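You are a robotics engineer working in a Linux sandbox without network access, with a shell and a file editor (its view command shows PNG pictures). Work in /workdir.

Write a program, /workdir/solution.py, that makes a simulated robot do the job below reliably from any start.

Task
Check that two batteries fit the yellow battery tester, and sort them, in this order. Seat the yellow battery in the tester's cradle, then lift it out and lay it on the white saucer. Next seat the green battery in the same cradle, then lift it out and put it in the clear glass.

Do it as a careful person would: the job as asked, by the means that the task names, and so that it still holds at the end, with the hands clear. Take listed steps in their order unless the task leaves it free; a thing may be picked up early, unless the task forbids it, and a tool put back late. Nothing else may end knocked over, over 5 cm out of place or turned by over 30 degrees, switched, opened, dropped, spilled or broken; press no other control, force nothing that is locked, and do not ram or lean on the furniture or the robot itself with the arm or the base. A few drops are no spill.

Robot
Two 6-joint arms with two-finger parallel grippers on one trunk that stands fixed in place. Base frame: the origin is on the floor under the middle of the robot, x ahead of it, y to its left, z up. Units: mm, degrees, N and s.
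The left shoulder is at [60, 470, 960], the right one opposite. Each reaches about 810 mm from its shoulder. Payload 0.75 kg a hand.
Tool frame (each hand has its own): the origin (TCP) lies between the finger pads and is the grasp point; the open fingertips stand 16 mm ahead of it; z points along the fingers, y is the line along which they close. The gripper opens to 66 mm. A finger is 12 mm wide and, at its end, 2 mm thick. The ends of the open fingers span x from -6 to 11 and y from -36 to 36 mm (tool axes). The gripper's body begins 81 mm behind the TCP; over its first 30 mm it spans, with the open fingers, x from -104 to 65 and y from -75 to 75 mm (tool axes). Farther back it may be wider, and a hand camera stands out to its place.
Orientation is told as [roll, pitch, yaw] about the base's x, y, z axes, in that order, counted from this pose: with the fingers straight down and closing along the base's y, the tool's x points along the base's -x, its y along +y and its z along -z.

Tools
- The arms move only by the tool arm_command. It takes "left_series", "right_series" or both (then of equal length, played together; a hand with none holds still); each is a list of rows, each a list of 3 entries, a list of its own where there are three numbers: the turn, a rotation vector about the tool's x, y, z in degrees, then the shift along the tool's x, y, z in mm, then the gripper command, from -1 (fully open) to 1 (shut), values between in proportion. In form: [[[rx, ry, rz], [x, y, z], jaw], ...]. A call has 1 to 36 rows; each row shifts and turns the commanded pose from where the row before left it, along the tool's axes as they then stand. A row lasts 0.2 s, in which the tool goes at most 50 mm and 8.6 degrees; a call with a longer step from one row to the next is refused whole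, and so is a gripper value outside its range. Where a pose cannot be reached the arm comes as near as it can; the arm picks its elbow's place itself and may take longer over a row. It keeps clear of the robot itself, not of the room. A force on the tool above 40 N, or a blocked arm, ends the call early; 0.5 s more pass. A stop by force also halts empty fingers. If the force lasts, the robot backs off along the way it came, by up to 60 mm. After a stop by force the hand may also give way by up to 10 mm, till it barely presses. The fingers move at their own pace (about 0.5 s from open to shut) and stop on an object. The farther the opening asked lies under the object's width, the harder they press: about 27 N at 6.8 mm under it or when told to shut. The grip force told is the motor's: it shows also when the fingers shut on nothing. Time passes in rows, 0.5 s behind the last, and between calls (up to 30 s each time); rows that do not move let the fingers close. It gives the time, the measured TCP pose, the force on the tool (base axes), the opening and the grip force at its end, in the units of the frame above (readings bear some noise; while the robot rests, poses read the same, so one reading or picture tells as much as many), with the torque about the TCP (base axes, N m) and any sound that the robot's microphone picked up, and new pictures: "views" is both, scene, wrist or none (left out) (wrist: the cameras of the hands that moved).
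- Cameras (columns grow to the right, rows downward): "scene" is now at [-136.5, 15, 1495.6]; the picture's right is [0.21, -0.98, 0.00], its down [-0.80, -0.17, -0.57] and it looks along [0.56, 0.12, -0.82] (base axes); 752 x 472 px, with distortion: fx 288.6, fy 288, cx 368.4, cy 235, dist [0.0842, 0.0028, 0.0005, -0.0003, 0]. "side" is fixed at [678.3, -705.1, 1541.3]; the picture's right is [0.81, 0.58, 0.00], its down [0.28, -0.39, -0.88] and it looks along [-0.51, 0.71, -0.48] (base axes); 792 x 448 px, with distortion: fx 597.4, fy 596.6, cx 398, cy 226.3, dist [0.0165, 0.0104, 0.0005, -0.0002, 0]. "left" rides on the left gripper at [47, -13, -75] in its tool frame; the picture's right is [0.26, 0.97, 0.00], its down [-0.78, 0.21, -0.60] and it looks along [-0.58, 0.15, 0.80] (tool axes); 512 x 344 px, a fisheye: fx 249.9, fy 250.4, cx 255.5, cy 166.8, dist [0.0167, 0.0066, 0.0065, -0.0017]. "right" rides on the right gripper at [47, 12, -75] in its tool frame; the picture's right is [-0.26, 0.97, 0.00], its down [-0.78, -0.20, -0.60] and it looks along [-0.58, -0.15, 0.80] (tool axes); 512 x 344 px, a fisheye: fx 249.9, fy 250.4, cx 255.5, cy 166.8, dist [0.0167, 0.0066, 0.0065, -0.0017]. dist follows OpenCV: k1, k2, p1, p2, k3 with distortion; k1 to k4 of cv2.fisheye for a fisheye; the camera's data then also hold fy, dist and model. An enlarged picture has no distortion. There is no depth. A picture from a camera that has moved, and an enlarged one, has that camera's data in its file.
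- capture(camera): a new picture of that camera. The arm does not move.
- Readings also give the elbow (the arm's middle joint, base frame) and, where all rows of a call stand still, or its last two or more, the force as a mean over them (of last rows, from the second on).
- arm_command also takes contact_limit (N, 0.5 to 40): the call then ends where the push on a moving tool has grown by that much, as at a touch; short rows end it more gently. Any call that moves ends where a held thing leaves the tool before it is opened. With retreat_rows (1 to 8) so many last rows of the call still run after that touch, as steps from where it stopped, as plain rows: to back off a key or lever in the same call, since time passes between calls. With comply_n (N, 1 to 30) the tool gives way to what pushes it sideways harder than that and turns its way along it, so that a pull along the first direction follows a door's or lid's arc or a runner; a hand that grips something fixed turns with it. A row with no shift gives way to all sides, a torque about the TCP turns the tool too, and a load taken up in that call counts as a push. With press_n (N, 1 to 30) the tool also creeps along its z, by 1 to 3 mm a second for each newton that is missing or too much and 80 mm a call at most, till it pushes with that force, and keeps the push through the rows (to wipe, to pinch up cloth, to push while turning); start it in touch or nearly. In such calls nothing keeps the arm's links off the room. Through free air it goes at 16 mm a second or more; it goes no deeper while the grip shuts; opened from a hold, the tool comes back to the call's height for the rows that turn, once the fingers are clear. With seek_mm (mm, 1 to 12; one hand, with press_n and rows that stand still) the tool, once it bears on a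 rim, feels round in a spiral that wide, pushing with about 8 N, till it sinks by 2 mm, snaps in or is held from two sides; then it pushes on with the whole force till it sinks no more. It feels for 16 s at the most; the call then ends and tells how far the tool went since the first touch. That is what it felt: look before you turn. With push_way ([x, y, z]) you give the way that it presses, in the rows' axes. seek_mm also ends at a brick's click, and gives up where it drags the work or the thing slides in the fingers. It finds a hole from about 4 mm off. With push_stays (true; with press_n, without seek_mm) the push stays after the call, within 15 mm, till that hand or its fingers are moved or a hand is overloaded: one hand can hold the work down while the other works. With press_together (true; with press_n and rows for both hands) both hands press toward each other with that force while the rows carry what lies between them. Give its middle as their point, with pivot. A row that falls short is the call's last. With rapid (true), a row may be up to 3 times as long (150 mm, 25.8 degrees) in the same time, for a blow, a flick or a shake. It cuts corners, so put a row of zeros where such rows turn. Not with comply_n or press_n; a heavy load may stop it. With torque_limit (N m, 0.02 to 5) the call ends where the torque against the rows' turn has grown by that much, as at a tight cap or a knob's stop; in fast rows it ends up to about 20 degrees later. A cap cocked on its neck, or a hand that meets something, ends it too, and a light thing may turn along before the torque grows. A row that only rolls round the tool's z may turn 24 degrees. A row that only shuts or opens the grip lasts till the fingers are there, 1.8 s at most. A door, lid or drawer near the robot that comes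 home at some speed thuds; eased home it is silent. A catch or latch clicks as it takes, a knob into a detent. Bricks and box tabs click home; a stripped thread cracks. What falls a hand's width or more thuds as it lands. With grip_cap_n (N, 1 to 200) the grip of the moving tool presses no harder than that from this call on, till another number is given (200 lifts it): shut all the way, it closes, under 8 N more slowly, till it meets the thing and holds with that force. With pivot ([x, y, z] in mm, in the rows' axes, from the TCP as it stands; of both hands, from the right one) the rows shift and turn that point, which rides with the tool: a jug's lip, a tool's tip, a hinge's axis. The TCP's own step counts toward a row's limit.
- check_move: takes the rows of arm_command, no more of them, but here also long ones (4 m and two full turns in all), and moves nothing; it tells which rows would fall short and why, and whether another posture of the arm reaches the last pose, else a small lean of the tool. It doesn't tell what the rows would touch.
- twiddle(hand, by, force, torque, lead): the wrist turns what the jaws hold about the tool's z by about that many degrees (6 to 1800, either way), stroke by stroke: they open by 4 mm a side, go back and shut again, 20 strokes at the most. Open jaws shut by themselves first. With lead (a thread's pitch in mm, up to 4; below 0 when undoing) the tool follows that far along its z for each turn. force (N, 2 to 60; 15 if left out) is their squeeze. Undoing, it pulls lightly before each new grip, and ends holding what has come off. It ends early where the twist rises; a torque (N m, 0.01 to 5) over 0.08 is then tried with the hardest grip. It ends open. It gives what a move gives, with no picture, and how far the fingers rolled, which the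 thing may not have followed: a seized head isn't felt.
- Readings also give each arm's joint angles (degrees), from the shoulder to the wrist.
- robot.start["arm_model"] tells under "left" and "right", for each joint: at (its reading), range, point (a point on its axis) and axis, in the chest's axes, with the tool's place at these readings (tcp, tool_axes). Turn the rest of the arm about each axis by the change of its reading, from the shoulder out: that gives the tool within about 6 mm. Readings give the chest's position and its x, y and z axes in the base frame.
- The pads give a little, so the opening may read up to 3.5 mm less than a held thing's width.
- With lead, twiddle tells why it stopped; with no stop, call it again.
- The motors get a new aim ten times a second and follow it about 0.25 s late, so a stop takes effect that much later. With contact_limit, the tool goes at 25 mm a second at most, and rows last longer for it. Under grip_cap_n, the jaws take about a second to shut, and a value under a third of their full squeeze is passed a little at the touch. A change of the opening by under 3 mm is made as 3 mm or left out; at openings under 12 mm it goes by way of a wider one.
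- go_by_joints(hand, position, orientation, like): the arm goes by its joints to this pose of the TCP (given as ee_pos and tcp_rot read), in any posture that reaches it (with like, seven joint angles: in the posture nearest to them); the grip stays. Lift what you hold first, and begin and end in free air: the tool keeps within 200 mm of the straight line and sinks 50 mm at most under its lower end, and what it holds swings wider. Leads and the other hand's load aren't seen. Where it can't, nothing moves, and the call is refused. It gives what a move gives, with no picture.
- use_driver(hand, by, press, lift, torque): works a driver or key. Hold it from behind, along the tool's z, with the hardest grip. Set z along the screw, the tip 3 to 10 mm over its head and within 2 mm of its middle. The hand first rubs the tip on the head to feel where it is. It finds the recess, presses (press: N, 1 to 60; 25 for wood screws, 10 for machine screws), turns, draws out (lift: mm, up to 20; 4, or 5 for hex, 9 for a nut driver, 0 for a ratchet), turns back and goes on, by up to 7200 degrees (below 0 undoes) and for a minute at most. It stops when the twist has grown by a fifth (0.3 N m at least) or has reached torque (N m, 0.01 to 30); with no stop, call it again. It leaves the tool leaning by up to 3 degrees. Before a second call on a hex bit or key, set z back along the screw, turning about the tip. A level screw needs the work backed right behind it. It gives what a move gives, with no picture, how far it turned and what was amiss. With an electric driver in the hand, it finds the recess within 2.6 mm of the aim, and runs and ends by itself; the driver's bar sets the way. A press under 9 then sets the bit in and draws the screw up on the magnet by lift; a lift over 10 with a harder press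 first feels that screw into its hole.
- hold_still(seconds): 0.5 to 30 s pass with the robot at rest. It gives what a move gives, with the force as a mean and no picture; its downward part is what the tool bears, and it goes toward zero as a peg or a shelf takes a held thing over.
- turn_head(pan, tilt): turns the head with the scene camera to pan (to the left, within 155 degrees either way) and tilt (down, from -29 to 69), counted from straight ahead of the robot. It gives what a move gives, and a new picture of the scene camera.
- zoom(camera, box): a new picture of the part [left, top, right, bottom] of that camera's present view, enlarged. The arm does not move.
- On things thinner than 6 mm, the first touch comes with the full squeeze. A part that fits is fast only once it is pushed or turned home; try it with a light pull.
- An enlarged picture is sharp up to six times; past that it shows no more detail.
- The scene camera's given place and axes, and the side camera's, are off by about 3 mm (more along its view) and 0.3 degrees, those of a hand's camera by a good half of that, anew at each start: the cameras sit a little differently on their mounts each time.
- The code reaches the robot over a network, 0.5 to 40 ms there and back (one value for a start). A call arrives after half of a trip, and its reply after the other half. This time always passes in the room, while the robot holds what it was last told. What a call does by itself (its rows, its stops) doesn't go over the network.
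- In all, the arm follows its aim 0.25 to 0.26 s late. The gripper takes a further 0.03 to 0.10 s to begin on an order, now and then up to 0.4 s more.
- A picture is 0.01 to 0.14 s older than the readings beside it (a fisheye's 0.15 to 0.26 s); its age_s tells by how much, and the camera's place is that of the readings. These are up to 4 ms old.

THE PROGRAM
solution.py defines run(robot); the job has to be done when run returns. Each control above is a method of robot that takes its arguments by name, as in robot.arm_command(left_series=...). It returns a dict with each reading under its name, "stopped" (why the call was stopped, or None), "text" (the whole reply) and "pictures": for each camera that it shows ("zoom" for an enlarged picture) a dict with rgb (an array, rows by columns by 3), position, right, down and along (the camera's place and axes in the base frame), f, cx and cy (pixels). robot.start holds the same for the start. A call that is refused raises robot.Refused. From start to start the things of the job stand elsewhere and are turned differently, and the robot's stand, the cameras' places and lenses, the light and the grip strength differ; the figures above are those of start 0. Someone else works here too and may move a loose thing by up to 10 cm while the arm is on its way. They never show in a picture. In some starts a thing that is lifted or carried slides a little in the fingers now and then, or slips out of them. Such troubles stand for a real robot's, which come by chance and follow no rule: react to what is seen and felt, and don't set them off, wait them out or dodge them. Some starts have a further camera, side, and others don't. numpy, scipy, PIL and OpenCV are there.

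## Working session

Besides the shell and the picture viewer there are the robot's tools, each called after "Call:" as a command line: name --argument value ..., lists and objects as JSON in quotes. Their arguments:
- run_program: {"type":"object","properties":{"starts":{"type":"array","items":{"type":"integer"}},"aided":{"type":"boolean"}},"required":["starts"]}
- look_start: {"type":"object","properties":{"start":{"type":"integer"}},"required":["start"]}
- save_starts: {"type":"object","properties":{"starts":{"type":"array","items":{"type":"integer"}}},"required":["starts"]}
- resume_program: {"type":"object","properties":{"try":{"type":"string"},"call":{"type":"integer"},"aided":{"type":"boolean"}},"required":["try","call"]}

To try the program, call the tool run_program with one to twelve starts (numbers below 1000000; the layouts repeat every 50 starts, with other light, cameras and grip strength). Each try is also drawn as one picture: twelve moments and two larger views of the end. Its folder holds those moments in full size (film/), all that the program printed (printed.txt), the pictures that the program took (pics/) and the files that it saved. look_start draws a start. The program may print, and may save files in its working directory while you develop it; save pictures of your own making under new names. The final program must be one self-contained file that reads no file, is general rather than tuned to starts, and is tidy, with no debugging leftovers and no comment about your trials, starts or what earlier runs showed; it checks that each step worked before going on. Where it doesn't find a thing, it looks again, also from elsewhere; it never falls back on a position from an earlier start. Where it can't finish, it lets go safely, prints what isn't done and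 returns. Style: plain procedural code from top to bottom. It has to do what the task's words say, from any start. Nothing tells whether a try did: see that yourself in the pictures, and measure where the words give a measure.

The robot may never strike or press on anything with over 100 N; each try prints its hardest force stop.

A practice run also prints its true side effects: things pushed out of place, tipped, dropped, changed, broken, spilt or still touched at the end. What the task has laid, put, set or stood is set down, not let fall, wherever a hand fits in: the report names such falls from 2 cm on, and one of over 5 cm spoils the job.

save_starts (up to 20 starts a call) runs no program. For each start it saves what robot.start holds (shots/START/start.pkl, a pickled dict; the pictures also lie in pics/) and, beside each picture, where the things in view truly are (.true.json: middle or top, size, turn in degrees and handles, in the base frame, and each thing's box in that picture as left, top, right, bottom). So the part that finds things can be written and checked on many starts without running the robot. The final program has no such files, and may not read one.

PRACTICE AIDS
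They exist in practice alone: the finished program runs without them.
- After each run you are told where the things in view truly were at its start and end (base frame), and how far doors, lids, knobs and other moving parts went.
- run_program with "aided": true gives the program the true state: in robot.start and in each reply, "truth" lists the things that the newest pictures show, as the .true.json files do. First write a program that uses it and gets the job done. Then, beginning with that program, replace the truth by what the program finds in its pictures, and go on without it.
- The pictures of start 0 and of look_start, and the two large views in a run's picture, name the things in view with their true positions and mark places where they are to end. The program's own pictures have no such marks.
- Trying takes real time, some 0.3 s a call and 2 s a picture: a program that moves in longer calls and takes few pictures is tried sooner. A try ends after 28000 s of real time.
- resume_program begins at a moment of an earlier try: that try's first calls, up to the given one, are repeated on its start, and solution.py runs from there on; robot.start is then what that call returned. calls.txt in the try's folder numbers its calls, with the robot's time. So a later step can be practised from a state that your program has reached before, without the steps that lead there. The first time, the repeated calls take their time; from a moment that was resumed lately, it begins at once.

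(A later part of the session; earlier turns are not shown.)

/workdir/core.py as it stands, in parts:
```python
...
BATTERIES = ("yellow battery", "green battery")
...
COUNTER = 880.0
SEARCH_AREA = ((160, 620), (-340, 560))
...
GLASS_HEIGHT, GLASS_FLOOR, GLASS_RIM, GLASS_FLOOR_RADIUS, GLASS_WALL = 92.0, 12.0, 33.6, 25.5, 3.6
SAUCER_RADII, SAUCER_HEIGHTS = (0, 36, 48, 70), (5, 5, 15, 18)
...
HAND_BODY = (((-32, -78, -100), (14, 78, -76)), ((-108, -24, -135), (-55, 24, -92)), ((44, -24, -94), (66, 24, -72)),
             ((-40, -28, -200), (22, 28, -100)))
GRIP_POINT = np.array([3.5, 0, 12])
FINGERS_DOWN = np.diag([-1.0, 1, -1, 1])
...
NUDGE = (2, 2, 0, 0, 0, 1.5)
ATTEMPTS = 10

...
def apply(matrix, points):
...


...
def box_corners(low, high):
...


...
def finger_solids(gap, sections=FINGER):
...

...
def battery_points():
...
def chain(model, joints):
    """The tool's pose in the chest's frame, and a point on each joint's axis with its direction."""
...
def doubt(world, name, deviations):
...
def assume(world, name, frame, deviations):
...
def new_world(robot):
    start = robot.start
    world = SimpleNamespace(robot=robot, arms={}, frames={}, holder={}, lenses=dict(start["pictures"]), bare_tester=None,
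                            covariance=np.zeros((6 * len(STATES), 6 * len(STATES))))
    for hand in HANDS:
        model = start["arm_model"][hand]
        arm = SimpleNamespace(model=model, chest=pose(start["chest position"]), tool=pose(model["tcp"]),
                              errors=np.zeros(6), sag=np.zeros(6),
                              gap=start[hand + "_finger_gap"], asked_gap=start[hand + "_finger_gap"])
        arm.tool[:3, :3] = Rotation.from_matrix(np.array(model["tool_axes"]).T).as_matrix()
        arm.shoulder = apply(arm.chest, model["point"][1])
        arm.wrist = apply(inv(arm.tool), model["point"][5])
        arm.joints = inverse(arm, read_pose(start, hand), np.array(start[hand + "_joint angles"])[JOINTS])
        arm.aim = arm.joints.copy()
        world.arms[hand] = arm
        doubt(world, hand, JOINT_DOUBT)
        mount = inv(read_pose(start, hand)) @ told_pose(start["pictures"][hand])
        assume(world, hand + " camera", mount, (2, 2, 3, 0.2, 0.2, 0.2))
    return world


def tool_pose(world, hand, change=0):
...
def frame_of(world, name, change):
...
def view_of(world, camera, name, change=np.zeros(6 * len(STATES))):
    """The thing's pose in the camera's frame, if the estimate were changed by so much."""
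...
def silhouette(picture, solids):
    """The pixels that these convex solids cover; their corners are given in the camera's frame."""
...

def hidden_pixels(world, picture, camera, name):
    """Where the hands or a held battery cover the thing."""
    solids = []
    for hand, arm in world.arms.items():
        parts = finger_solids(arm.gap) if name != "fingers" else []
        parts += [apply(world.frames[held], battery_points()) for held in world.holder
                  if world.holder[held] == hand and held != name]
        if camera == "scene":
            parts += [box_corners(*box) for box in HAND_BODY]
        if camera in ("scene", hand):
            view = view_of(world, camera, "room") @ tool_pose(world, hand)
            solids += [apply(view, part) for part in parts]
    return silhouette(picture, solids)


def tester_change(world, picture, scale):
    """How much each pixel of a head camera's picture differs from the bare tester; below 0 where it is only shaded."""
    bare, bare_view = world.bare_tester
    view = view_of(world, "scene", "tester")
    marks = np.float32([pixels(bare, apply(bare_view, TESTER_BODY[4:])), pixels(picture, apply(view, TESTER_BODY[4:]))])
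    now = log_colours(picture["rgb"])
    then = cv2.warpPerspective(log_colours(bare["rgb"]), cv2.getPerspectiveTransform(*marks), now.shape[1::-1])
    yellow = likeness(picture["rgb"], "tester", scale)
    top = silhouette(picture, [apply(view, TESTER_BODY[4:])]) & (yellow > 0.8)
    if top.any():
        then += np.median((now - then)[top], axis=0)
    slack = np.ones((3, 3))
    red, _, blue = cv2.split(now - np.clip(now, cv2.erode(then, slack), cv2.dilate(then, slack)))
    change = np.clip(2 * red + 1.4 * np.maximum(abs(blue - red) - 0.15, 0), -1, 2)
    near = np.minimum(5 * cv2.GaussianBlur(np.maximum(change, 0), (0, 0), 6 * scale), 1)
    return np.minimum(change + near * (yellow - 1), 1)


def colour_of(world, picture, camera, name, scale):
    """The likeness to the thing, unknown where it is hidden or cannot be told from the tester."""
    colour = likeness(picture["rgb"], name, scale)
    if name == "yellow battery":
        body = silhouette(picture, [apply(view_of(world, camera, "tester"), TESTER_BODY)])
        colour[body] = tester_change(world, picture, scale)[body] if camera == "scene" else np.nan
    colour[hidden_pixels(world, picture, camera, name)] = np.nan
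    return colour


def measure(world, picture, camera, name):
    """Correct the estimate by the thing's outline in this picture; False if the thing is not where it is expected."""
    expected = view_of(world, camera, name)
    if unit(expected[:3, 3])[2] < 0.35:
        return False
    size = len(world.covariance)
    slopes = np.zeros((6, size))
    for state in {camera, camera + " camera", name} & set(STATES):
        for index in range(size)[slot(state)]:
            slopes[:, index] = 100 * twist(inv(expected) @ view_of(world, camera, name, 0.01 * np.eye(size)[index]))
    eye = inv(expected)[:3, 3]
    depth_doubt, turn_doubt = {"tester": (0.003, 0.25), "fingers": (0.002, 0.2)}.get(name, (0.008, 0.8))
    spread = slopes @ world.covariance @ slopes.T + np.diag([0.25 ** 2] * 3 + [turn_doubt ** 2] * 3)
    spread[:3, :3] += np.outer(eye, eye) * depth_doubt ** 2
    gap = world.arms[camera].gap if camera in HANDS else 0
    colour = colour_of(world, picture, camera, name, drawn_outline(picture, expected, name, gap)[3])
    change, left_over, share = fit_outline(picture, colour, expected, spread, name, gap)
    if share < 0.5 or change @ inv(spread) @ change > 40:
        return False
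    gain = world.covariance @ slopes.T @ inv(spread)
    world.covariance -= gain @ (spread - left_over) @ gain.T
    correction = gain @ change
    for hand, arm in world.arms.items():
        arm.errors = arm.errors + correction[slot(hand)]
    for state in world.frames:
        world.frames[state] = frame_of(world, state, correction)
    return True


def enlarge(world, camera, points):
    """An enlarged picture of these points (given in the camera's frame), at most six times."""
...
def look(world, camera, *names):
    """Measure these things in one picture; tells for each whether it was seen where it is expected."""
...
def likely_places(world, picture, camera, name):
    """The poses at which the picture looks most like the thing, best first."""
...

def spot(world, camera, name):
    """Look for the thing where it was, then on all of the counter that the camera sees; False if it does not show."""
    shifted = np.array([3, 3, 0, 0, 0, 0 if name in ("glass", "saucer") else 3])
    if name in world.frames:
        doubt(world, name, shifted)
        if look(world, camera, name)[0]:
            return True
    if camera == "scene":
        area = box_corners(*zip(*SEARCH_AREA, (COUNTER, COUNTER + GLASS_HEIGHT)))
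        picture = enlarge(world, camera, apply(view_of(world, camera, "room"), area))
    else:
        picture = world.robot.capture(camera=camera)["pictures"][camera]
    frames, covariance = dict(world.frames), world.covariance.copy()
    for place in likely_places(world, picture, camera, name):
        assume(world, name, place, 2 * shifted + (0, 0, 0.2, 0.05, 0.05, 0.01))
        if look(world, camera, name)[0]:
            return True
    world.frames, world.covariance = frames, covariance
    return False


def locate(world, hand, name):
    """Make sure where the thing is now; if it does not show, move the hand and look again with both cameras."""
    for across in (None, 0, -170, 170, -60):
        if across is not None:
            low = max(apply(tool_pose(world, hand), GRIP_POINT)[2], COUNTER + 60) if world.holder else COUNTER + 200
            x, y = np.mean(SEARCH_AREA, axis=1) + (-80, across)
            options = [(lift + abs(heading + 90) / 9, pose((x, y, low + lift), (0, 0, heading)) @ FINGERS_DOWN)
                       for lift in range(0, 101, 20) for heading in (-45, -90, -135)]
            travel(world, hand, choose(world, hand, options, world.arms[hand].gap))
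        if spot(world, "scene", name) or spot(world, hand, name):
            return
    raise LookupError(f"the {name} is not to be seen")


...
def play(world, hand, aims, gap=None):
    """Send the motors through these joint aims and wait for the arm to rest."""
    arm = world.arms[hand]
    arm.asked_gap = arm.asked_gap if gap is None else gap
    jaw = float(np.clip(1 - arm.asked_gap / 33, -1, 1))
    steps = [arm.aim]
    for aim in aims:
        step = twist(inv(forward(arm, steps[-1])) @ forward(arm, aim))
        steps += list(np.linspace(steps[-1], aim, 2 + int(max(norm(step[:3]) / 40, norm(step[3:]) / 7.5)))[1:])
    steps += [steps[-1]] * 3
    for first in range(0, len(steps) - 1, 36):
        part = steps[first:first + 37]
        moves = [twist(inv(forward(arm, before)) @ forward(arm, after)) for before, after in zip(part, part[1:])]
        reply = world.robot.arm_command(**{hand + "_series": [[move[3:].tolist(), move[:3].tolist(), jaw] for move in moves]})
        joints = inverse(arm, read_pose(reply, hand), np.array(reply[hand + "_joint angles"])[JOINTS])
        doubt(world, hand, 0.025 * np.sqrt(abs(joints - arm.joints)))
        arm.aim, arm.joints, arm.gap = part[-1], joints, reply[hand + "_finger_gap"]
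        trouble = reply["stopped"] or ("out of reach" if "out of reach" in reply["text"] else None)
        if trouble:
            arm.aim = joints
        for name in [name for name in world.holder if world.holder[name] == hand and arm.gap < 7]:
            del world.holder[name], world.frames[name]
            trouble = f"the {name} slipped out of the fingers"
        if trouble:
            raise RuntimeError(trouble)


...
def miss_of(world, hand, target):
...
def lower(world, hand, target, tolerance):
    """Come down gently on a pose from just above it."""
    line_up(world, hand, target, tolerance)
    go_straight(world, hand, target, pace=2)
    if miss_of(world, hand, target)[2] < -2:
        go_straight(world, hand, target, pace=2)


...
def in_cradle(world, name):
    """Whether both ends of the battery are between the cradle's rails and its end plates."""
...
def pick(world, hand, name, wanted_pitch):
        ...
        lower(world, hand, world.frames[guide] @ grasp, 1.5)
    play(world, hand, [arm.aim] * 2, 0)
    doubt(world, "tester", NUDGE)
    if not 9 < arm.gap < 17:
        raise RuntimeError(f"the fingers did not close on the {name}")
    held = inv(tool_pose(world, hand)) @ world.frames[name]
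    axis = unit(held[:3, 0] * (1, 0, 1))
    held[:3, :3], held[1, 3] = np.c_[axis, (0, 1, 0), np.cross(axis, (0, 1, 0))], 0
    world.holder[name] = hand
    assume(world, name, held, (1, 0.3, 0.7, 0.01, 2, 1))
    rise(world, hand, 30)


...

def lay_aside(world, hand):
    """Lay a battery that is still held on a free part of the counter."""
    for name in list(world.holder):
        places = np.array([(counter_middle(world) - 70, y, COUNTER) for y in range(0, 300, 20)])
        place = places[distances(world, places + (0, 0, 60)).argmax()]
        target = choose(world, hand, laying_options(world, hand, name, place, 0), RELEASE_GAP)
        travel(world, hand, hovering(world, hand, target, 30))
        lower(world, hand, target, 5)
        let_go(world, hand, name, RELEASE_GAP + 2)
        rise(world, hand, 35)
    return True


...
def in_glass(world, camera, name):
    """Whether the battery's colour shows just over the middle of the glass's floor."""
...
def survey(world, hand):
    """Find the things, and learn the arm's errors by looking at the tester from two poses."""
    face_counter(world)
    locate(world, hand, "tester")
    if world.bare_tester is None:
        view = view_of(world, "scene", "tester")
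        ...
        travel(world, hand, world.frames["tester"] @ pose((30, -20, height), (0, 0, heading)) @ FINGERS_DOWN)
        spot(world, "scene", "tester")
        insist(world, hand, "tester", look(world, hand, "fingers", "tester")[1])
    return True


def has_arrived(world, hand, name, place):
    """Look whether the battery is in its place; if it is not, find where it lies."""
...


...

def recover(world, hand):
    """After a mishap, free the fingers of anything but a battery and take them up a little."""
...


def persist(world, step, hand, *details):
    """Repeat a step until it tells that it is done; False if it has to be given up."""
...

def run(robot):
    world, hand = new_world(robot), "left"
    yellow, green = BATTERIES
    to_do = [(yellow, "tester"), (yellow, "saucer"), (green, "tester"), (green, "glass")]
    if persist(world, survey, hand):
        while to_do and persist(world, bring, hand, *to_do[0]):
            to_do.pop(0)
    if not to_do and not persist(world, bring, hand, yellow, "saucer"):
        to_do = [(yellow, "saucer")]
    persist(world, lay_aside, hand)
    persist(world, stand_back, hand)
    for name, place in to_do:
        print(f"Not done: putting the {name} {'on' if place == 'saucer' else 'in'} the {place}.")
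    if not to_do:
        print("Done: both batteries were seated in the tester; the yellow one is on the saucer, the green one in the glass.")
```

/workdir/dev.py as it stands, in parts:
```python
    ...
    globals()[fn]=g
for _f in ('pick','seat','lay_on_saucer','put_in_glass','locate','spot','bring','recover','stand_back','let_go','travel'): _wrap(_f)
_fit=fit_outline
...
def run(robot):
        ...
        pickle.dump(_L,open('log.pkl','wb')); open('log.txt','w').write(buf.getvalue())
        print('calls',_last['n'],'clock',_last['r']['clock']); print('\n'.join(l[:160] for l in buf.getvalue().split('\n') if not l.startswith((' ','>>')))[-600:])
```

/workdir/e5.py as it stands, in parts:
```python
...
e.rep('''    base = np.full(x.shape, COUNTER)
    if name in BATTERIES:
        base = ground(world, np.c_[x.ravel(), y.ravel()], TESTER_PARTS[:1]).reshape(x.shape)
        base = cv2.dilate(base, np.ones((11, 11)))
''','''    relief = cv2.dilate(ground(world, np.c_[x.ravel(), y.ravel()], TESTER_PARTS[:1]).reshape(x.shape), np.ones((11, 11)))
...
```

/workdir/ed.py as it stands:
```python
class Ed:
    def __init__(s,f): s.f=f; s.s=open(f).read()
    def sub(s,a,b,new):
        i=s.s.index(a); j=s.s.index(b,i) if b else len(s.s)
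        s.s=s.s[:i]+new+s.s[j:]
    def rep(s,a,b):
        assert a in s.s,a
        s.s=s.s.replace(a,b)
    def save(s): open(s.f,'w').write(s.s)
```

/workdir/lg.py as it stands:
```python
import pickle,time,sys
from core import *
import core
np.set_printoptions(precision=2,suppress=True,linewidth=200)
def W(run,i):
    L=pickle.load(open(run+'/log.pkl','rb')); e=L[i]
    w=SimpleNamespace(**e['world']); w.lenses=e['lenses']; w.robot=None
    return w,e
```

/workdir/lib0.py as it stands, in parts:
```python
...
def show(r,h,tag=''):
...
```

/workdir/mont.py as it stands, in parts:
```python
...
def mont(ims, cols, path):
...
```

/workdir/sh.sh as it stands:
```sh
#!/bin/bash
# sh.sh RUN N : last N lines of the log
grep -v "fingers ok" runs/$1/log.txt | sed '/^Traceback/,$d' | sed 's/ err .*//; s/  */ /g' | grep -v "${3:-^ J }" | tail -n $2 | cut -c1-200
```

Call:
run_program --starts '[1,2,4,6]'

```text
start 1: the program ran to its end; ended at 148 s after 127 calls; force stops 0; side effects: none; picture: runs/014_start1/film.png
truly, at the start (base frame, mm): rechargeable battery middle [262.0, 15.0, 887.0], turned -124.0 degrees; battery tester cradle top [352.0, 200.0, 898.0], turned 0.0 degrees; saucer middle [423.0, 34.0, 889.0], turned 87.0 degrees; rechargeable battery middle [369.0, 308.0, 887.0], turned 111.0 degrees; water glass middle [257.0, 322.0, 926.0], turned 12.0 degrees; battery test button middle [392.0, 200.0, 900.0], slid to -0.0 (shut 0.0, open 2.0); encoder enter key middle [404.0, 493.0, 917.0], slid to -0.0 (shut 0.0, open 2.0); battery tester middle [390.0, 200.0, 893.0], turned -90.0 degrees; encoder nine key middle [427.0, 493.0, 917.0], slid to -0.0 (shut 0.0, open 2.0); returned key card middle [278.0, 510.0, 880.0],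 turned -98.0 degrees; encoder zero key middle [404.0, 518.0, 917.0], slid to -0.0 (shut 0.0, open 2.0); encoder six key middle [450.0, 493.0, 917.0], slid to -0.0 (shut 0.0, open 2.0); encoder eight key middle [427.0, 518.0, 917.0], slid to -0.0 (shut 0.0, open 2.0); encoder clear key middle [404.0, 543.0, 917.0], slid to -0.0 (shut 0.0, open 2.0); encoder five key middle [450.0, 518.0, 917.0], slid to -0.0 (shut 0.0, open 2.0); encoder three key middle [473.0, 493.0, 917.0], slid to -0.0 (shut 0.0, open 2.0)
truly, at the end (base frame, mm): rechargeable battery middle [421.0, 37.0, 892.0], turned -139.0 degrees; battery tester cradle top [349.0, 201.0, 898.0], turned 0.0 degrees; saucer middle [423.0, 34.0, 889.0], turned 87.0 degrees; rechargeable battery middle [257.0, 321.0, 901.0], turned 119.0 degrees; water glass middle [257.0, 322.0, 926.0], turned 11.0 degrees; encoder enter key middle [404.0, 493.0, 917.0], slid to -0.0 (shut 0.0, open 2.0); encoder nine key middle [427.0, 493.0, 917.0], slid to -0.0 (shut 0.0, open 2.0); battery test button middle [389.0, 200.0, 900.0], slid to -0.0 (shut 0.0, open 2.0); encoder zero key middle [404.0, 518.0, 917.0], slid to -0.0 (shut 0.0, open 2.0); encoder six key middle [450.0, 493.0, 917.0], slid to -0.0 (shut 0.0, open 2.0); battery tester middle [387.0, 200.0, 893.0], turned -90.0 degrees; encoder eight key middle [427.0, 518.0, 917.0], slid to -0.0 (shut 0.0, open 2.0); returned key card middle [278.0, 510.0, 880.0], turned -98.0 degrees; encoder clear key middle [404.0, 543.0, 917.0], slid to -0.0 (shut 0.0, open 2.0); encoder three key middle [473.0, 493.0, 917.0], slid to -0.0 (shut 0.0, open 2.0); encoder five key middle [450.0, 518.0, 917.0], slid to -0.0 (shut 0.0, open 2.0)
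truly, parts that move: battery test button slides from 0 (shut) to 2 (open) mm: -0 at the start, -0 to -0 on the way, -0 at the end; encoder enter key slides from 0 (shut) to 2 (open) mm: -0 at the start, -0 to -0 on the way, -0 at the end; encoder nine key slides from 0 (shut) to 2 (open) mm: -0 at the start, -0 to -0 on the way, -0 at the end; encoder zero key slides from 0 (shut) to 2 (open) mm: -0 at the start, -0 to -0 on the way, -0 at the end; encoder six key slides from 0 (shut) to 2 (open) mm: -0 at the start, -0 to -0 on the way, -0 at the end; encoder eight key slides from 0 (shut) to 2 (open) mm: -0 at the start, -0 to -0 on the way, -0 at the end; encoder clear key slides from 0 (shut) to 2 (open) mm: -0 at the start, -0 to -0 on the way, -0 at the end; encoder five key slides from 0 (shut) to 2 (open) mm: -0 at the start, -0 to -0 on the way, -0 at the end
calls 127 clock 148.4
Done: both batteries were seated in the tester; the yellow one is on the saucer, the green one in the glass.

start 2: the program ran to its end; ended at 185 s after 166 calls; force stops 0; side effects: none; picture: runs/014_start2/film.png
truly, at the start (base frame, mm): rechargeable battery middle [243.0, 9.0, 887.0], turned -54.0 degrees; battery tester cradle top [352.0, 150.0, 898.0], turned 0.0 degrees; saucer middle [319.0, -141.0, 889.0], turned 174.0 degrees; rechargeable battery middle [241.0, 183.0, 887.0], turned -92.0 degrees; water glass middle [406.0, 290.0, 926.0], turned -38.0 degrees; encoder enter key middle [404.0, 443.0, 917.0], slid to -0.0 (shut 0.0, open 2.0); battery test button middle [392.0, 150.0, 900.0], slid to -0.0 (shut 0.0, open 2.0); encoder nine key middle [427.0, 443.0, 917.0], slid to -0.0 (shut 0.0, open 2.0); battery tester middle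 [390.0, 150.0, 893.0], turned -90.0 degrees; encoder zero key middle [404.0, 468.0, 917.0], slid to -0.0 (shut 0.0, open 2.0); encoder six key middle [450.0, 443.0, 917.0], slid to -0.0 (shut 0.0, open 2.0); returned key card middle [278.0, 460.0, 880.0], turned -98.0 degrees; encoder eight key middle [427.0, 468.0, 917.0], slid to -0.0 (shut 0.0, open 2.0); encoder clear key middle [404.0, 493.0, 917.0], slid to -0.0 (shut 0.0, open 2.0); encoder three key middle [473.0, 443.0, 917.0], slid to -0.0 (shut 0.0, open 2.0); encoder five key middle [450.0, 468.0, 917.0], slid to -0.0 (shut 0.0, open 2.0)
truly, at the end (base frame, mm): rechargeable battery middle [313.0, -130.0, 892.0], turned -150.0 degrees; battery tester cradle top [349.0, 150.0, 898.0], turned 0.0 degrees; saucer middle [319.0, -141.0, 889.0], turned 174.0 degrees; rechargeable battery middle [405.0, 289.0, 899.0], turned -63.0 degrees; water glass middle [407.0, 290.0, 926.0], turned -39.0 degrees; encoder enter key middle [404.0, 443.0, 917.0], slid to -0.0 (shut 0.0, open 2.0); encoder zero key middle [404.0, 468.0, 917.0], slid to -0.0 (shut 0.0, open 2.0); encoder nine key middle [427.0, 443.0, 917.0], slid to -0.0 (shut 0.0, open 2.0); encoder eight key middle [427.0, 468.0, 917.0], slid to -0.0 (shut 0.0, open 2.0); encoder clear key middle [404.0, 493.0, 917.0], slid to -0.0 (shut 0.0, open 2.0); returned key card middle [278.0, 460.0, 880.0], turned -98.0 degrees; encoder six key middle [450.0, 443.0, 917.0], slid to -0.0 (shut 0.0, open 2.0); encoder seven key middle [427.0, 493.0, 917.0], slid to -0.0 (shut 0.0, open 2.0); encoder five key middle [450.0, 468.0, 917.0], slid to -0.0 (shut 0.0, open 2.0); encoder three key middle [473.0, 443.0, 917.0], slid to -0.0 (shut 0.0, open 2.0); encoder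 four key middle [450.0, 493.0, 917.0], slid to -0.0 (shut 0.0, open 2.0)
truly, parts that move: encoder enter key slides from 0 (shut) to 2 (open) mm: -0 at the start, -0 to -0 on the way, -0 at the end; battery test button slides from 0 (shut) to 2 (open) mm: -0 at the start, -0 to -0 on the way, -0 at the end; encoder nine key slides from 0 (shut) to 2 (open) mm: -0 at the start, -0 to -0 on the way, -0 at the end; encoder zero key slides from 0 (shut) to 2 (open) mm: -0 at the start, -0 to -0 on the way, -0 at the end; encoder six key slides from 0 (shut) to 2 (open) mm: -0 at the start, -0 to -0 on the way, -0 at the end; encoder eight key slides from 0 (shut) to 2 (open) mm: -0 at the start, -0 to -0 on the way, -0 at the end; encoder clear key slides from 0 (shut) to 2 (open) mm: -0 at the start, -0 to -0 on the way, -0 at the end; encoder three key slides from 0 (shut) to 2 (open) mm: -0 at the start, -0 to -0 on the way, -0 at the end
calls 166 clock 185.3
Trying again: the fingers did not close on the yellow battery
Trying again: the green battery slipped out of the fingers
Done: both batteries were seated in the tester; the yellow one is on the saucer, the green one in the glass.

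start 4: the program ran to its end; ended at 144 s after 132 calls; force stops 0; side effects: none; picture: runs/014_start4/film.png
truly, at the start (base frame, mm): rechargeable battery middle [236.0, 226.0, 887.0], turned -41.0 degrees; battery tester cradle top [352.0, 200.0, 898.0], turned 0.0 degrees; saucer middle [295.0, -62.0, 889.0], turned 136.0 degrees; rechargeable battery middle [293.0, 266.0, 887.0], turned 59.0 degrees; water glass middle [319.0, 375.0, 926.0], turned 28.0 degrees; battery test button middle [392.0, 200.0, 900.0], slid to -0.0 (shut 0.0, open 2.0); encoder enter key middle [404.0, 493.0, 917.0], slid to -0.0 (shut 0.0, open 2.0); battery tester middle [390.0, 200.0, 893.0], turned -90.0 degrees; encoder nine key middle [427.0, 493.0, 917.0], slid to -0.0 (shut 0.0, open 2.0); returned key card middle [278.0, 510.0, 880.0], turned -98.0 degrees; encoder zero key middle [404.0, 518.0, 917.0], slid to -0.0 (shut 0.0, open 2.0); encoder six key middle [450.0, 493.0, 917.0], slid to -0.0 (shut 0.0, open 2.0); encoder eight key middle [427.0, 518.0, 917.0], slid to -0.0 (shut 0.0, open 2.0); encoder clear key middle [404.0, 543.0, 917.0], slid to -0.0 (shut 0.0, open 2.0); encoder five key middle [450.0, 518.0, 917.0], slid to -0.0 (shut 0.0, open 2.0); encoder three key middle [473.0, 493.0, 917.0], slid to -0.0 (shut 0.0, open 2.0)
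truly, at the end (base frame, mm): rechargeable battery middle [293.0, -62.0, 892.0], turned -160.0 degrees; battery tester cradle top [355.0, 199.0, 898.0], turned 1.0 degrees; saucer middle [295.0, -62.0, 889.0], turned 136.0 degrees; rechargeable battery middle [319.0, 375.0, 899.0], turned 139.0 degrees; water glass middle [319.0, 375.0, 926.0], turned 28.0 degrees; encoder enter key middle [404.0, 493.0, 917.0], slid to -0.0 (shut 0.0, open 2.0); encoder nine key middle [427.0, 493.0, 917.0], slid to -0.0 (shut 0.0, open 2.0); battery test button middle [395.0, 200.0, 900.0], slid to -0.0 (shut 0.0, open 2.0); encoder zero key middle [404.0, 518.0, 917.0], slid to -0.0 (shut 0.0, open 2.0); encoder six key middle [450.0, 493.0, 917.0], slid to -0.0 (shut 0.0, open 2.0); battery tester middle [393.0, 200.0, 893.0], turned -89.0 degrees; encoder eight key middle [427.0, 518.0, 917.0], slid to -0.0 (shut 0.0, open 2.0); returned key card middle [278.0, 510.0, 880.0], turned -98.0 degrees; encoder three key middle [473.0, 493.0, 917.0], slid to -0.0 (shut 0.0, open 2.0); encoder clear key middle [404.0, 543.0, 917.0], slid to -0.0 (shut 0.0, open 2.0); encoder five key middle [450.0, 518.0, 917.0], slid to -0.0 (shut 0.0, open 2.0)
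truly, parts that move: battery test button slides from 0 (shut) to 2 (open) mm: -0 at the start, -0 to -0 on the way, -0 at the end; encoder enter key slides from 0 (shut) to 2 (open) mm: -0 at the start, -0 to -0 on the way, -0 at the end; encoder nine key slides from 0 (shut) to 2 (open) mm: -0 at the start, -0 to -0 on the way, -0 at the end; encoder zero key slides from 0 (shut) to 2 (open) mm: -0 at the start, -0 to -0 on the way, -0 at the end; encoder six key slides from 0 (shut) to 2 (open) mm: -0 at the start, -0 to -0 on the way, -0 at the end; encoder eight key slides from 0 (shut) to 2 (open) mm: -0 at the start, -0 to -0 on the way, -0 at the end; encoder clear key slides from 0 (shut) to 2 (open) mm: -0 at the start, -0 to -0 on the way, -0 at the end; encoder five key slides from 0 (shut) to 2 (open) mm: -0 at the start, -0 to -0 on the way, -0 at the end
calls 132 clock 144.4
Done: both batteries were seated in the tester; the yellow one is on the saucer, the green one in the glass.

start 6: the program ran to its end; ended at 157 s after 133 calls; force stops 0; side effects: none; picture: runs/014_start6/film.png
truly, at the start (base frame, mm): rechargeable battery middle [349.0, 71.0, 887.0], turned 98.0 degrees; battery tester cradle top [402.0, 150.0, 898.0], turned 0.0 degrees; saucer middle [406.0, -123.0, 889.0], turned 130.0 degrees; rechargeable battery middle [321.0, 349.0, 887.0], turned 96.0 degrees; water glass middle [491.0, 314.0, 926.0], turned 64.0 degrees; returned key card middle [328.0, 460.0, 880.0], turned -98.0 degrees; encoder enter key middle [454.0, 443.0, 917.0], slid to -0.0 (shut 0.0, open 2.0); encoder zero key middle [454.0, 468.0, 917.0], slid to -0.0 (shut 0.0, open 2.0); encoder nine key middle [477.0, 443.0,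 917.0], slid to -0.0 (shut 0.0, open 2.0); encoder clear key middle [454.0, 493.0, 917.0], slid to -0.0 (shut 0.0, open 2.0); encoder eight key middle [477.0, 468.0, 917.0], slid to -0.0 (shut 0.0, open 2.0); battery test button middle [442.0, 150.0, 900.0], slid to -0.0 (shut 0.0, open 2.0); encoder six key middle [500.0, 443.0, 917.0], slid to -0.0 (shut 0.0, open 2.0); battery tester middle [440.0, 150.0, 893.0], turned -90.0 degrees; encoder seven key middle [477.0, 493.0, 917.0], slid to -0.0 (shut 0.0, open 2.0); encoder five key middle [500.0, 468.0, 917.0], slid to -0.0 (shut 0.0, open 2.0)
truly, at the end (base frame, mm): rechargeable battery middle [404.0, -125.0, 892.0], turned 29.0 degrees; battery tester cradle top [403.0, 149.0, 898.0], turned -1.0 degrees; saucer middle [406.0, -123.0, 889.0], turned 130.0 degrees; rechargeable battery middle [493.0, 314.0, 900.0], turned 68.0 degrees; water glass middle [491.0, 314.0, 926.0], turned 64.0 degrees; encoder enter key middle [454.0, 443.0, 917.0], slid to -0.0 (shut 0.0, open 2.0); returned key card middle [328.0, 460.0, 880.0], turned -98.0 degrees; encoder zero key middle [454.0, 468.0, 917.0], slid to -0.0 (shut 0.0, open 2.0); encoder nine key middle [477.0, 443.0, 917.0], slid to -0.0 (shut 0.0, open 2.0); encoder clear key middle [454.0, 493.0, 917.0], slid to -0.0 (shut 0.0, open 2.0); encoder eight key middle [477.0, 468.0, 917.0], slid to -0.0 (shut 0.0, open 2.0); encoder six key middle [500.0, 443.0, 917.0], slid to -0.0 (shut 0.0, open 2.0); encoder seven key middle [477.0, 493.0, 917.0], slid to -0.0 (shut 0.0, open 2.0); encoder five key middle [500.0, 468.0, 917.0], slid to -0.0 (shut 0.0, open 2.0); encoder three key middle [523.0, 443.0, 917.0], slid to -0.0 (shut 0.0, open 2.0); encoder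 four key middle [500.0, 493.0, 917.0], slid to -0.0 (shut 0.0, open 2.0)
truly, parts that move: encoder enter key slides from 0 (shut) to 2 (open) mm: -0 at the start, -0 to -0 on the way, -0 at the end; encoder zero key slides from 0 (shut) to 2 (open) mm: -0 at the start, -0 to -0 on the way, -0 at the end; encoder nine key slides from 0 (shut) to 2 (open) mm: -0 at the start, -0 to -0 on the way, -0 at the end; encoder clear key slides from 0 (shut) to 2 (open) mm: -0 at the start, -0 to -0 on the way, -0 at the end; encoder eight key slides from 0 (shut) to 2 (open) mm: -0 at the start, -0 to -0 on the way, -0 at the end; battery test button slides from 0 (shut) to 2 (open) mm: -0 at the start, -0 to -0 on the way, -0 at the end; encoder six key slides from 0 (shut) to 2 (open) mm: -0 at the start, -0 to -0 on the way, -0 at the end; encoder seven key slides from 0 (shut) to 2 (open) mm: -0 at the start, -0 to -0 on the way, -0 at the end
calls 133 clock 156.8
Done: both batteries were seated in the tester; the yellow one is on the saucer, the green one in the glass.
```

```bash
cd /workdir && ./sh.sh 014_start2 400 | grep -v "^>> spot\|^>> locate" | sed 's/ d \[[^]]*\]//; s/ tilt \[[^]]*\]//' | sed -n 8,150p | cut -c1-170
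```

```text
 M6 scene tester ok share 0.80 chi 0 at [354.1 145. 898. ]
 M8 left tester ok share 0.95 chi 5 at [355.7 144.1 898. ]
>> travel ['left'] call 16
 M9 scene tester ok share 0.79 chi 0 at [355.7 144.2 898. ]
 M11 left tester ok share 0.92 chi 1 at [355.7 144. 898. ]
>> bring ['left', 'yellow battery', 'tester'] call 19
 M12 scene tester ok share 0.79 chi 0 at [355.8 143.9 898. ]
 M13 scene yellow battery ok share 0.83 chi 0 at [245.1 3.2 886.9]
 M14 scene glass ok share 0.67 chi 3 at [412.8 284.3 880. ]
>> pick ['left', 'yellow battery', 0] call 22
 choose left [ 0. 0. -100.] [68.3 33.8 71.4 0. 74.9 13.6] reach 524
 gap 27.0 -> 26.9 F 0.1
>> travel ['left'] call 23
 M16 left yellow battery ok share 0.82 chi 14 at [247.5 4.8 886.9]
 go [247.6 4.7 898. ] miss [ 0.7 1.6 -3.5] F 5 c26
 M18 left yellow battery ok share 0.83 chi 3 at [247.3 5.1 886.8]
 go [247.4 5. 902.3] miss [-0.4 -1.6 0. ] F 4 c28
 go [247.4 5. 902.3] miss [0.1 0.1 0. ] F 8 c29
 go [247.4 5. 885.9] miss [-1.6 0.6 2.3] F 6 c30
 gap 0 -> 12.9 F 28.1
 go [249.4 4.6 913.5] miss [ 0.9 -1.7 4.2] F 12 c32
 M19 scene tester FAIL share 0.38 chi 1 at [358.9 144.8 898.1]
 M20 scene glass FAIL share 0.36 chi 1 at [417.2 284.8 880. ]
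 M21 scene glass FAIL share 0.36 chi 0 at [415. 284. 880.]
>> seat ['left', 'yellow battery'] call 37
 choose left [ 0. 1. -100.] [ 48. 21.3 88.4 -0.4 70.7 -42.7] reach 474
>> travel ['left'] call 37
 M22 left tester ok share 0.99 chi 2 at [358.7 144.4 898.1]
 M23 left yellow battery ok share 0.91 chi 1 at [ 4.9 -0.1 9. ]
 go [358.9 142.8 920. ] miss [ 0.4 -1.4 1.6] F 18 c40
 M24 left tester ok share 0.98 chi 2 at [358.9 144.2 898.1]
 go [358.9 142.8 918.5] miss [-0.4 1. -0.2] F 4 c42
 go [358.9 142.8 908.7] miss [-0.3 -0.7 -0.5] F 8 c43
>> let_go ['left', 'yellow battery', 23.0] call 43
 RELEASE mid [359.2 144.9 912.3] low 905.2 axis [ 2. 100. -0.] toolz [ 1. 0. -100.]
 gap 23.0 -> 22.6 F 0.2
 go [359.5 143.8 939.3] miss [ 0.1 -0.1 0.1] F 12 c45
>> bring ['left', 'yellow battery', 'tester'] call 45
 M25 scene tester ok share 0.64 chi 2 at [359.1 145.3 898.1]
 M26 scene yellow battery ok share 0.62 chi 0 at [359.3 146.1 904.9]
>> bring ['left', 'yellow battery', 'saucer'] call 47
 M27 scene saucer ok share 1.00 chi 1 at [ 319.5 -145.5 880. ]
 M28 scene tester ok share 0.65 chi 2 at [359. 145. 898.1]
 M29 scene yellow battery ok share 0.68 chi 0 at [359.2 145.9 904.9]
 M30 scene glass ok share 0.65 chi 3 at [417.2 284.7 880. ]
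>> pick ['left', 'yellow battery', 0] call 51
 choose left [ 0. 0. -100.] [ 47.6 20.6 89.1 -0. 70.3 -42.7] reach 471
 M32 left tester ok share 0.96 chi 5 at [359.5 144.6 898.1]
 go [359.5 145.3 918.9] miss [-1.3 0.4 0.8] F 11 c53
 M34 left tester ok share 0.91 chi 2 at [359.5 144.7 898.1]
 go [359.5 145.5 918. ] miss [ 0. -0.6 -0.9] F 10 c55
 go [359.5 145.5 903.9] miss [-1. 1.3 -3.5] F 15 c56
 gap 0 -> 12.9 F 27.8
 go [360.6 143.9 937.3] miss [0.9 0.1 4.3] F 9 c58
 M35 scene saucer ok share 1.00 chi 1 at [ 319.8 -145.9 880. ]
 M36 scene glass ok share 0.65 chi 1 at [417. 284. 880.]
>> lay_on_saucer ['left', 'yellow battery'] call 60
 choose left [ 22. -53. -82.] [ 67.7 41.7 62.1 -0.5 41.1 -82. ] reach 547
>> travel ['left'] call 60
 M37 left saucer ok share 0.85 chi 8 at [ 320.2 -146.1 879.9]
 M38 left yellow battery ok share 0.71 chi 6 at [ 3.4 0.2 15. ]
 go [ 313.8 -135.6 908.5] miss [ 0.5 -0.2 0.5] F 9 c63
 go [ 313.8 -135.6 898.5] miss [-0.2 0.6 -2. ] F 7 c64
 go [ 313.8 -135.6 898.5] miss [ 0.6 -2.1 2.3] F 4 c65
>> let_go ['left', 'yellow battery', 20.5] call 65
 RELEASE mid [ 313.9 -135.2 893.8] low 885.6 axis [87. 49. -5.] toolz [ 22. -52. -83.]
 gap 20.5 -> 20.7 F 0.0
 go [ 313.7 -134.2 931.9] miss [ 1.6 -0.4 7. ] F 23 c67
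>> bring ['left', 'yellow battery', 'saucer'] call 67
 M39 scene saucer ok share 0.98 chi 0 at [ 320. -145.7 879.9]
 M40 scene tester FAIL share 0.36 chi 1 at [359.2 144.6 898.2]
 M41 scene yellow battery FAIL share 0.00 chi 0 at [ 313.9 -135.2 891.9]
 M42 scene yellow battery FAIL share 0.33 chi 32 at [429. 140. 904.9]
 M43 scene yellow battery FAIL share 0.33 chi 33 at [429. 157. 904.9]
 M44 scene yellow battery FAIL share 0.20 chi 13 at [415. 158. 904.9]
 M45 scene yellow battery ok share 0.78 chi 0 at [352.6 141.6 904.9]
 M46 scene glass ok share 0.66 chi 1 at [416.5 284.1 880. ]
>> pick ['left', 'yellow battery', 0] call 77
 choose left [ 0. 0. -100.] [ 48.6 20.4 89.4 -0. 70.2 -41.8] reach 470
 gap 27.0 -> 26.5 F 0.1
>> travel ['left'] call 78
 go [ 312.1 -133.6 945.2] miss [ 0.3 -1.2 2.3] F 9 c79
 M48 left tester ok share 1.00 chi 3 at [356.2 143.9 898.2]
 go [349.8 140.7 918.9] miss [ 1.3 -0.5 1. ] F 7 c82
 M50 left tester ok share 1.00 chi 2 at [356.2 144.2 898.2]
 go [349.8 140.9 906.9] miss [-1.3 -0.2 -1. ] F 7 c84
 gap 0 -> 0.0 F 21.9
Trying again: the fingers did not close on the yellow battery
>> recover ['left'] call 85
 go [351.6 141. 932.8] miss [ 0.8 -0. 1. ] F 9 c86
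>> bring ['left', 'yellow battery', 'saucer'] call 86
 M51 scene saucer ok share 1.00 chi 0 at [ 319.8 -145.7 879.9]
 M52 scene tester ok share 0.71 chi 0 at [356.2 144.8 898.2]
 M53 scene yellow battery FAIL share 0.00 chi 0 at [352.6 141.8 904.9]
 M54 scene yellow battery ok share 0.70 chi 0 at [ 316.5 -135. 891.9]
>> bring ['left', 'green battery', 'tester'] call 91
 M55 scene tester ok share 0.69 chi 0 at [356.3 144.9 898.2]
 M56 scene green battery ok share 0.83 chi 0 at [248.1 179.5 886.9]
 M57 scene glass ok share 0.69 chi 1 at [415.6 284.2 880. ]
>> pick ['left', 'green battery', 0] call 94
 choose left [ 0. 0. -100.] [ 57.4 6.2 114.7 -0. 59.2 -35.2] reach 375
 gap 27.0 -> 26.9 F 0.1
>> travel ['left'] call 95
 M59 left green battery ok share 0.75 chi 5 at [248.2 179.4 886.9]
 go [248.2 179.2 898. ] miss [-1.2 -0.1 2. ] F 5 c98
 M61 left green battery ok share 0.70 chi 4 at [248.2 179.3 886.8]
 go [248.1 179.1 885.9] miss [ 0.3 -0.1 -0.9] F 8 c100
 gap 0 -> 12.9 F 28.0
 !! call 102 110.7 stopped in row 8 (left hand): the held thing left the tool; the commanded pose is now the measured one ['stopped in row 8 (left hand): the held thing l
Trying again: the green battery slipped out of the fingers
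>> recover ['left'] call 102
>> bring ['left', 'green battery', 'tester'] call 102
 M62 scene tester ok share 0.63 chi 1 at [357. 144.4 898.3]
 M63 scene green battery ok share 0.81 chi 0 at [250.1 180.1 886.9]
 M64 scene glass FAIL share 0.16 chi 9 at [415.6 284.1 880. ]
>> pick ['left', 'green battery', 0] call 107
 choose left [ 0. 0. -100.] [ 57.1 6.3 114.5 -0. 59.2 -34.7] reach 376
 gap 27.0 -> 26.9 F 0.1
>> travel ['left'] call 108
 M66 left green battery ok share 0.73 chi 3 at [250.2 180. 886.9]
 go [250.2 179.8 898. ] miss [-0.2 1.5 0.6] F 5 c111
 M68 left green battery ok share 0.73 chi 2 at [250.3 179.9 886.9]
 go [250.3 179.7 886. ] miss [-0.2 0.8 -2.4] F 10 c113
 go [250.3 179.7 886. ] miss [-0.5 0.7 -2.5] F 15 c114
 gap 0 -> 12.9 F 27.5
 go [252.7 179.6 918.7] miss [-0.1 -1.5 3.6] F 9 c116
 M69 scene tester FAIL share 0.46 chi 0 at [357.1 144.3 898.3]
 M70 scene glass FAIL share 0.13 chi 17 at [415.7 284. 880. ]
>> seat ['left', 'green battery'] call 120
 choose left [ 0. -0. -100.] [ 47.9 20.3 88.9 0.1 70.7 -42.5] reach 472
>> travel ['left'] call 120
 M71 left tester ok share 0.93 chi 13 at [356.2 147.3 898.3]
 M72 left green battery ok share 0.85 chi 2 at [ 4.4 0.2 13.7]
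 go [356.2 146.2 924.8] miss [-0.1 0.6 -0.2] F 17 c123
 M73 left tester ok share 1.02 chi 3 at [356.2 146.8 898.4]
 go [356. 145.8 909.1] miss [-1.3 1.1 0.1] F 7 c125
>> let_go ['left', 'green battery', 23.0] call 125
 RELEASE mid [357.5 145.7 907.4] low 900.3 axis [ 1. 100. 0.] toolz [ -0. 3. -100.]
 gap 23.0 -> 22.6 F 0.1
 go [357. 144.4 939. ] miss [ 1.1 -0.8 -2.1] F 17 c127
>> bring ['left', 'green battery', 'tester'] call 127
 M74 scene tester ok share 0.63 chi 1 at [356.9 144.3 898.4]
 M75 scene green battery ok share 0.91 chi 0 at [358. 145.5 904.9]
```

```bash
cd /workdir && python ov.py 4 380 014_start2 19 20 30 40 41 45 64 69
```

```text
(no output)
```

View /workdir/v/a.png

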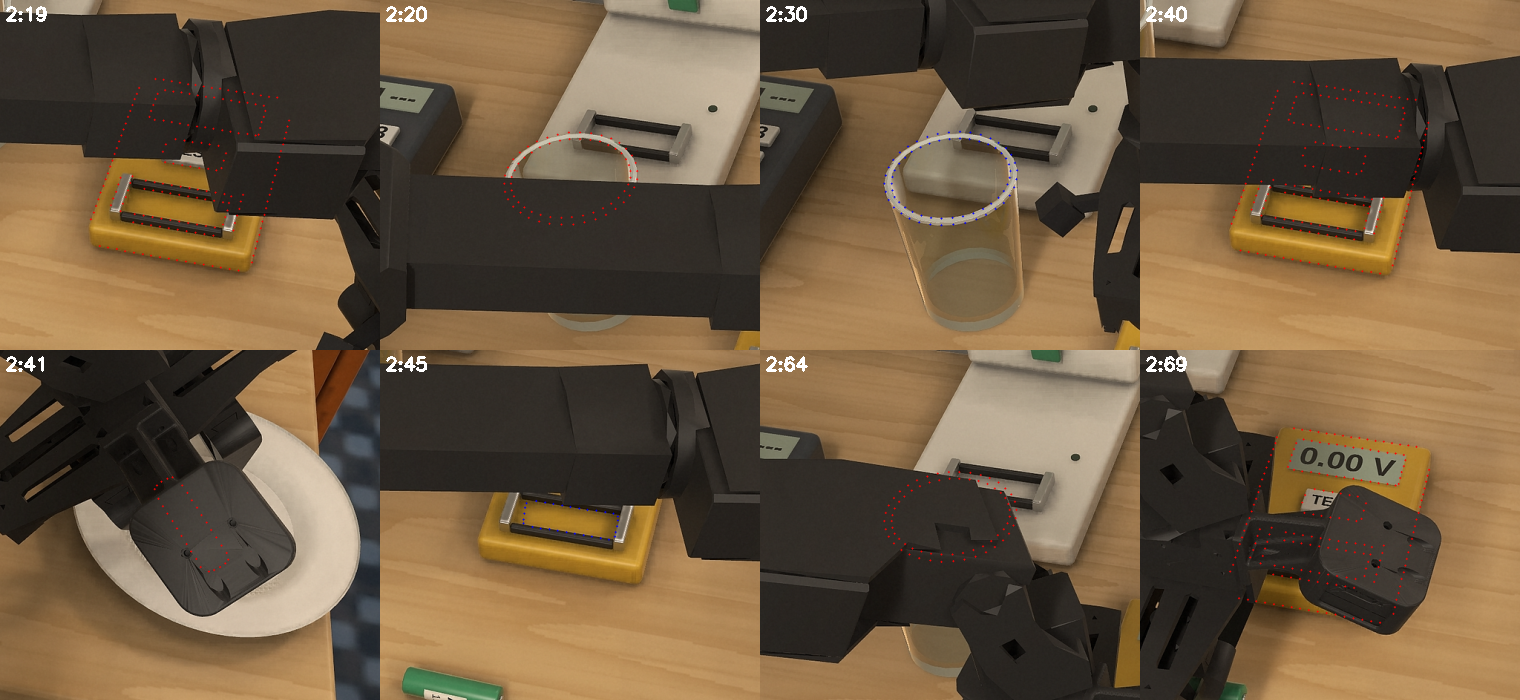

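```bash
cd /workdir && cat > e6.py <<'E'
from ed import Ed
e=Ed('core.py')
e.sub('def hidden_pixels','def tester_change','''def hidden_pixels(world, picture, camera, name):
    """Where the arms or a held battery cover the thing."""
    solids = []
    for hand, arm in world.arms.items():
        parts = finger_solids(arm.gap) if name != "fingers" else []
        parts += [apply(world.frames[held], battery_points()) for held in world.holder
                  if world.holder[held] == hand and held != name]
        if camera == "scene":
            parts += [box_corners(*box) for box in HAND_BODY]
            joints = apply(arm.chest, chain(arm.model, arm.joints + arm.errors)[1][1:])
            cubes = [box_corners(joint - LINK_RADIUS, joint + LINK_RADIUS) for joint in joints]
            solids += [np.vstack(link) for link in zip(cubes, cubes[1:])]
        if camera in ("scene", hand):
            solids += [apply(tool_pose(world, hand), part) for part in parts]
    room = view_of(world, camera, "room")
    return silhouette(picture, [apply(room, solid) for solid in solids])


''')
e.rep('GRIP_POINT = ','LINK_RADIUS = 26.0\nGRIP_POINT = ')
e.rep('''        colour[body] = tester_change(world, picture, scale)[body] if camera == "scene" else np.nan
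''','''        comparable = camera == "scene" and (camera, "tester") in world.just_seen
        colour[body] = tester_change(world, picture, scale)[body] if comparable else np.nan
''')
e.rep('''lenses=dict(start["pictures"]), bare_tester=None,
                            covariance''','''tested=set(), just_seen=set(), bare_tester=None,
                            lenses=dict(start["pictures"]), covariance''')
e.rep('''        world.frames[state] = frame_of(world, state, correction)
''','''        world.frames[state] = frame_of(world, state, correction)
    world.just_seen.add((camera, name))
''')
e.rep('''    steps += [steps[-1]] * 3
''','''    steps += [steps[-1]] * 3
    world.just_seen.clear()
''')
e.sub('def spot(','def locate','''def shift_doubt(name):
    return np.array([3, 3, 0, 0, 0, 0 if name in ("glass", "saucer") else 3])


def revisit(world, camera, name):
    """Whether the thing shows about where it was."""
    if name not in world.frames:
        return False
    if (camera, name) not in world.just_seen:
        doubt(world, name, shift_doubt(name))
        look(world, camera, name)
    return (camera, name) in world.just_seen


def search(world, camera, name):
    """Look for the thing on all of the counter that the camera sees; False if it does not show."""
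    if camera == "scene":
        area = box_corners(*zip(*SEARCH_AREA, (COUNTER, COUNTER + GLASS_HEIGHT)))
        picture = enlarge(world, camera, apply(view_of(world, camera, "room"), area))
    else:
        picture = world.robot.capture(camera=camera)["pictures"][camera]
    frames, covariance = dict(world.frames), world.covariance.copy()
    for place in likely_places(world, picture, camera, name):
        assume(world, name, place, 2 * shift_doubt(name) + (0, 0, 0.2, 0.05, 0.05, 0.01))
        if look(world, camera, name)[0]:
            return True
    world.frames, world.covariance = frames, covariance
    return False


def keep_track(world, *names):
    """Bring the places of these things up to date, as far as the head camera sees them now."""
    for name in names:
        if not revisit(world, "scene", name):
            search(world, "scene", name)


''')
e.rep('''        if spot(world, "scene", name) or spot(world, hand, name):
''','''        if any(way(world, camera, name) for way in (revisit, search) for camera in ("scene", hand)):
''')
e.rep('''    if miss_of(world, hand, target)[2] < -2:''','''    if miss_of(world, hand, target)[2] < -max(2, tolerance):''')
e.rep('''    world.holder[name] = hand
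''','''    world.holder[name] = hand
    if seated:
        world.tested.add(name)
''')
e.rep('''        spot(world, "scene", "tester")
        insist''','''        keep_track(world, "tester")
        insist''')
e.sub('def has_arrived','def recover','''def sort_battery(world, hand, name, place):
    """Do the next thing that the battery needs; True once it has been seated and is seen in its place."""
    if name not in world.holder:
        tested = name in world.tested
        locate(world, hand, place if tested else "tester")
        if tested and place == "glass" and (in_glass(world, "scene", name) or in_glass(world, hand, name)):
            return True
        locate(world, hand, name)
        if tested and place == "saucer" and on_saucer(world, name):
            return True
        keep_track(world, "glass")
        pick(world, hand, name, 35 if place == "glass" and (tested or in_cradle(world, name)) else 0)
    place = place if name in world.tested else "tester"
    keep_track(world, *dict.fromkeys((place, "glass")))
    {"tester": seat, "saucer": lay_on_saucer, "glass": put_in_glass}[place](world, hand, name)
    return False


''')
e.rep('''def lay_aside''','''def on_saucer(world, name):
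    return norm((world.frames[name] - world.frames["saucer"])[:2, 3]) < SAUCER_RADII[2]


def lay_aside''')
e.rep('''        if any(way(''','''        if name in BATTERIES:
            keep_track(world, "tester")
        if any(way(''')
e.sub('def run(',None,'''def run(robot):
    world, hand = new_world(robot), "left"
    to_do = list(zip(BATTERIES, ("saucer", "glass")))
    first = to_do[0]
    if persist(world, survey, hand):
        while to_do and persist(world, sort_battery, hand, *to_do[0]):
            to_do.pop(0)
    if not to_do and not persist(world, sort_battery, hand, *first):
        to_do = [first]
    persist(world, lay_aside, hand)
    persist(world, stand_back, hand)
    for name, place in to_do:
        if name not in world.tested:
            print(f"Not done: seating the {name} in the tester.")
        print(f"Not done: taking the {name} to the {place}.")
    if not to_do:
        print("Done: both batteries fit the tester; the yellow one is on the saucer and the green one in the glass.")
''')
e.rep('ATTEMPTS = 10','ATTEMPTS = 14')
e.save()
e=Ed('dev.py')
e.rep("'locate','spot','bring',","'search','sort_battery',")
e.rep("print('calls',_last['n'],'clock',_last['r']['clock']); ","")
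e.rep("l[:160] for","l[:160] if l[:4]!='Done' else 'Done' for")
e.save()
E
python e6.py && cat core.py dev.py > solution.py && python - <<'E'
from lg import *
from mont import mont
ims=[]
for i in (19,20,30,40,41,25,64,69):
    w,e=W('runs/014_start2',i)
    im=e['picture']['rgb'].copy(); m=hidden_pixels(w,e['picture'],'scene',e['name'])
    im[m,2]=np.minimum(255,im[m,2].astype(int)+80)
    ims.append(cv2.resize(im,None,fx=.45,fy=.45,interpolation=cv2.INTER_AREA))
mont(ims,4,'v/a.png')
print(np.round(w.arms['left'].model['point']))
E
```

```text
[[ 60. 470. -48.]
 [ 60. 470.   0.]
 [ 60. 470.   0.]
 [ 67. 465. 306.]
 [220. 352. 368.]
 [297. 296. 399.]
 [296. 296. 295.]]
```

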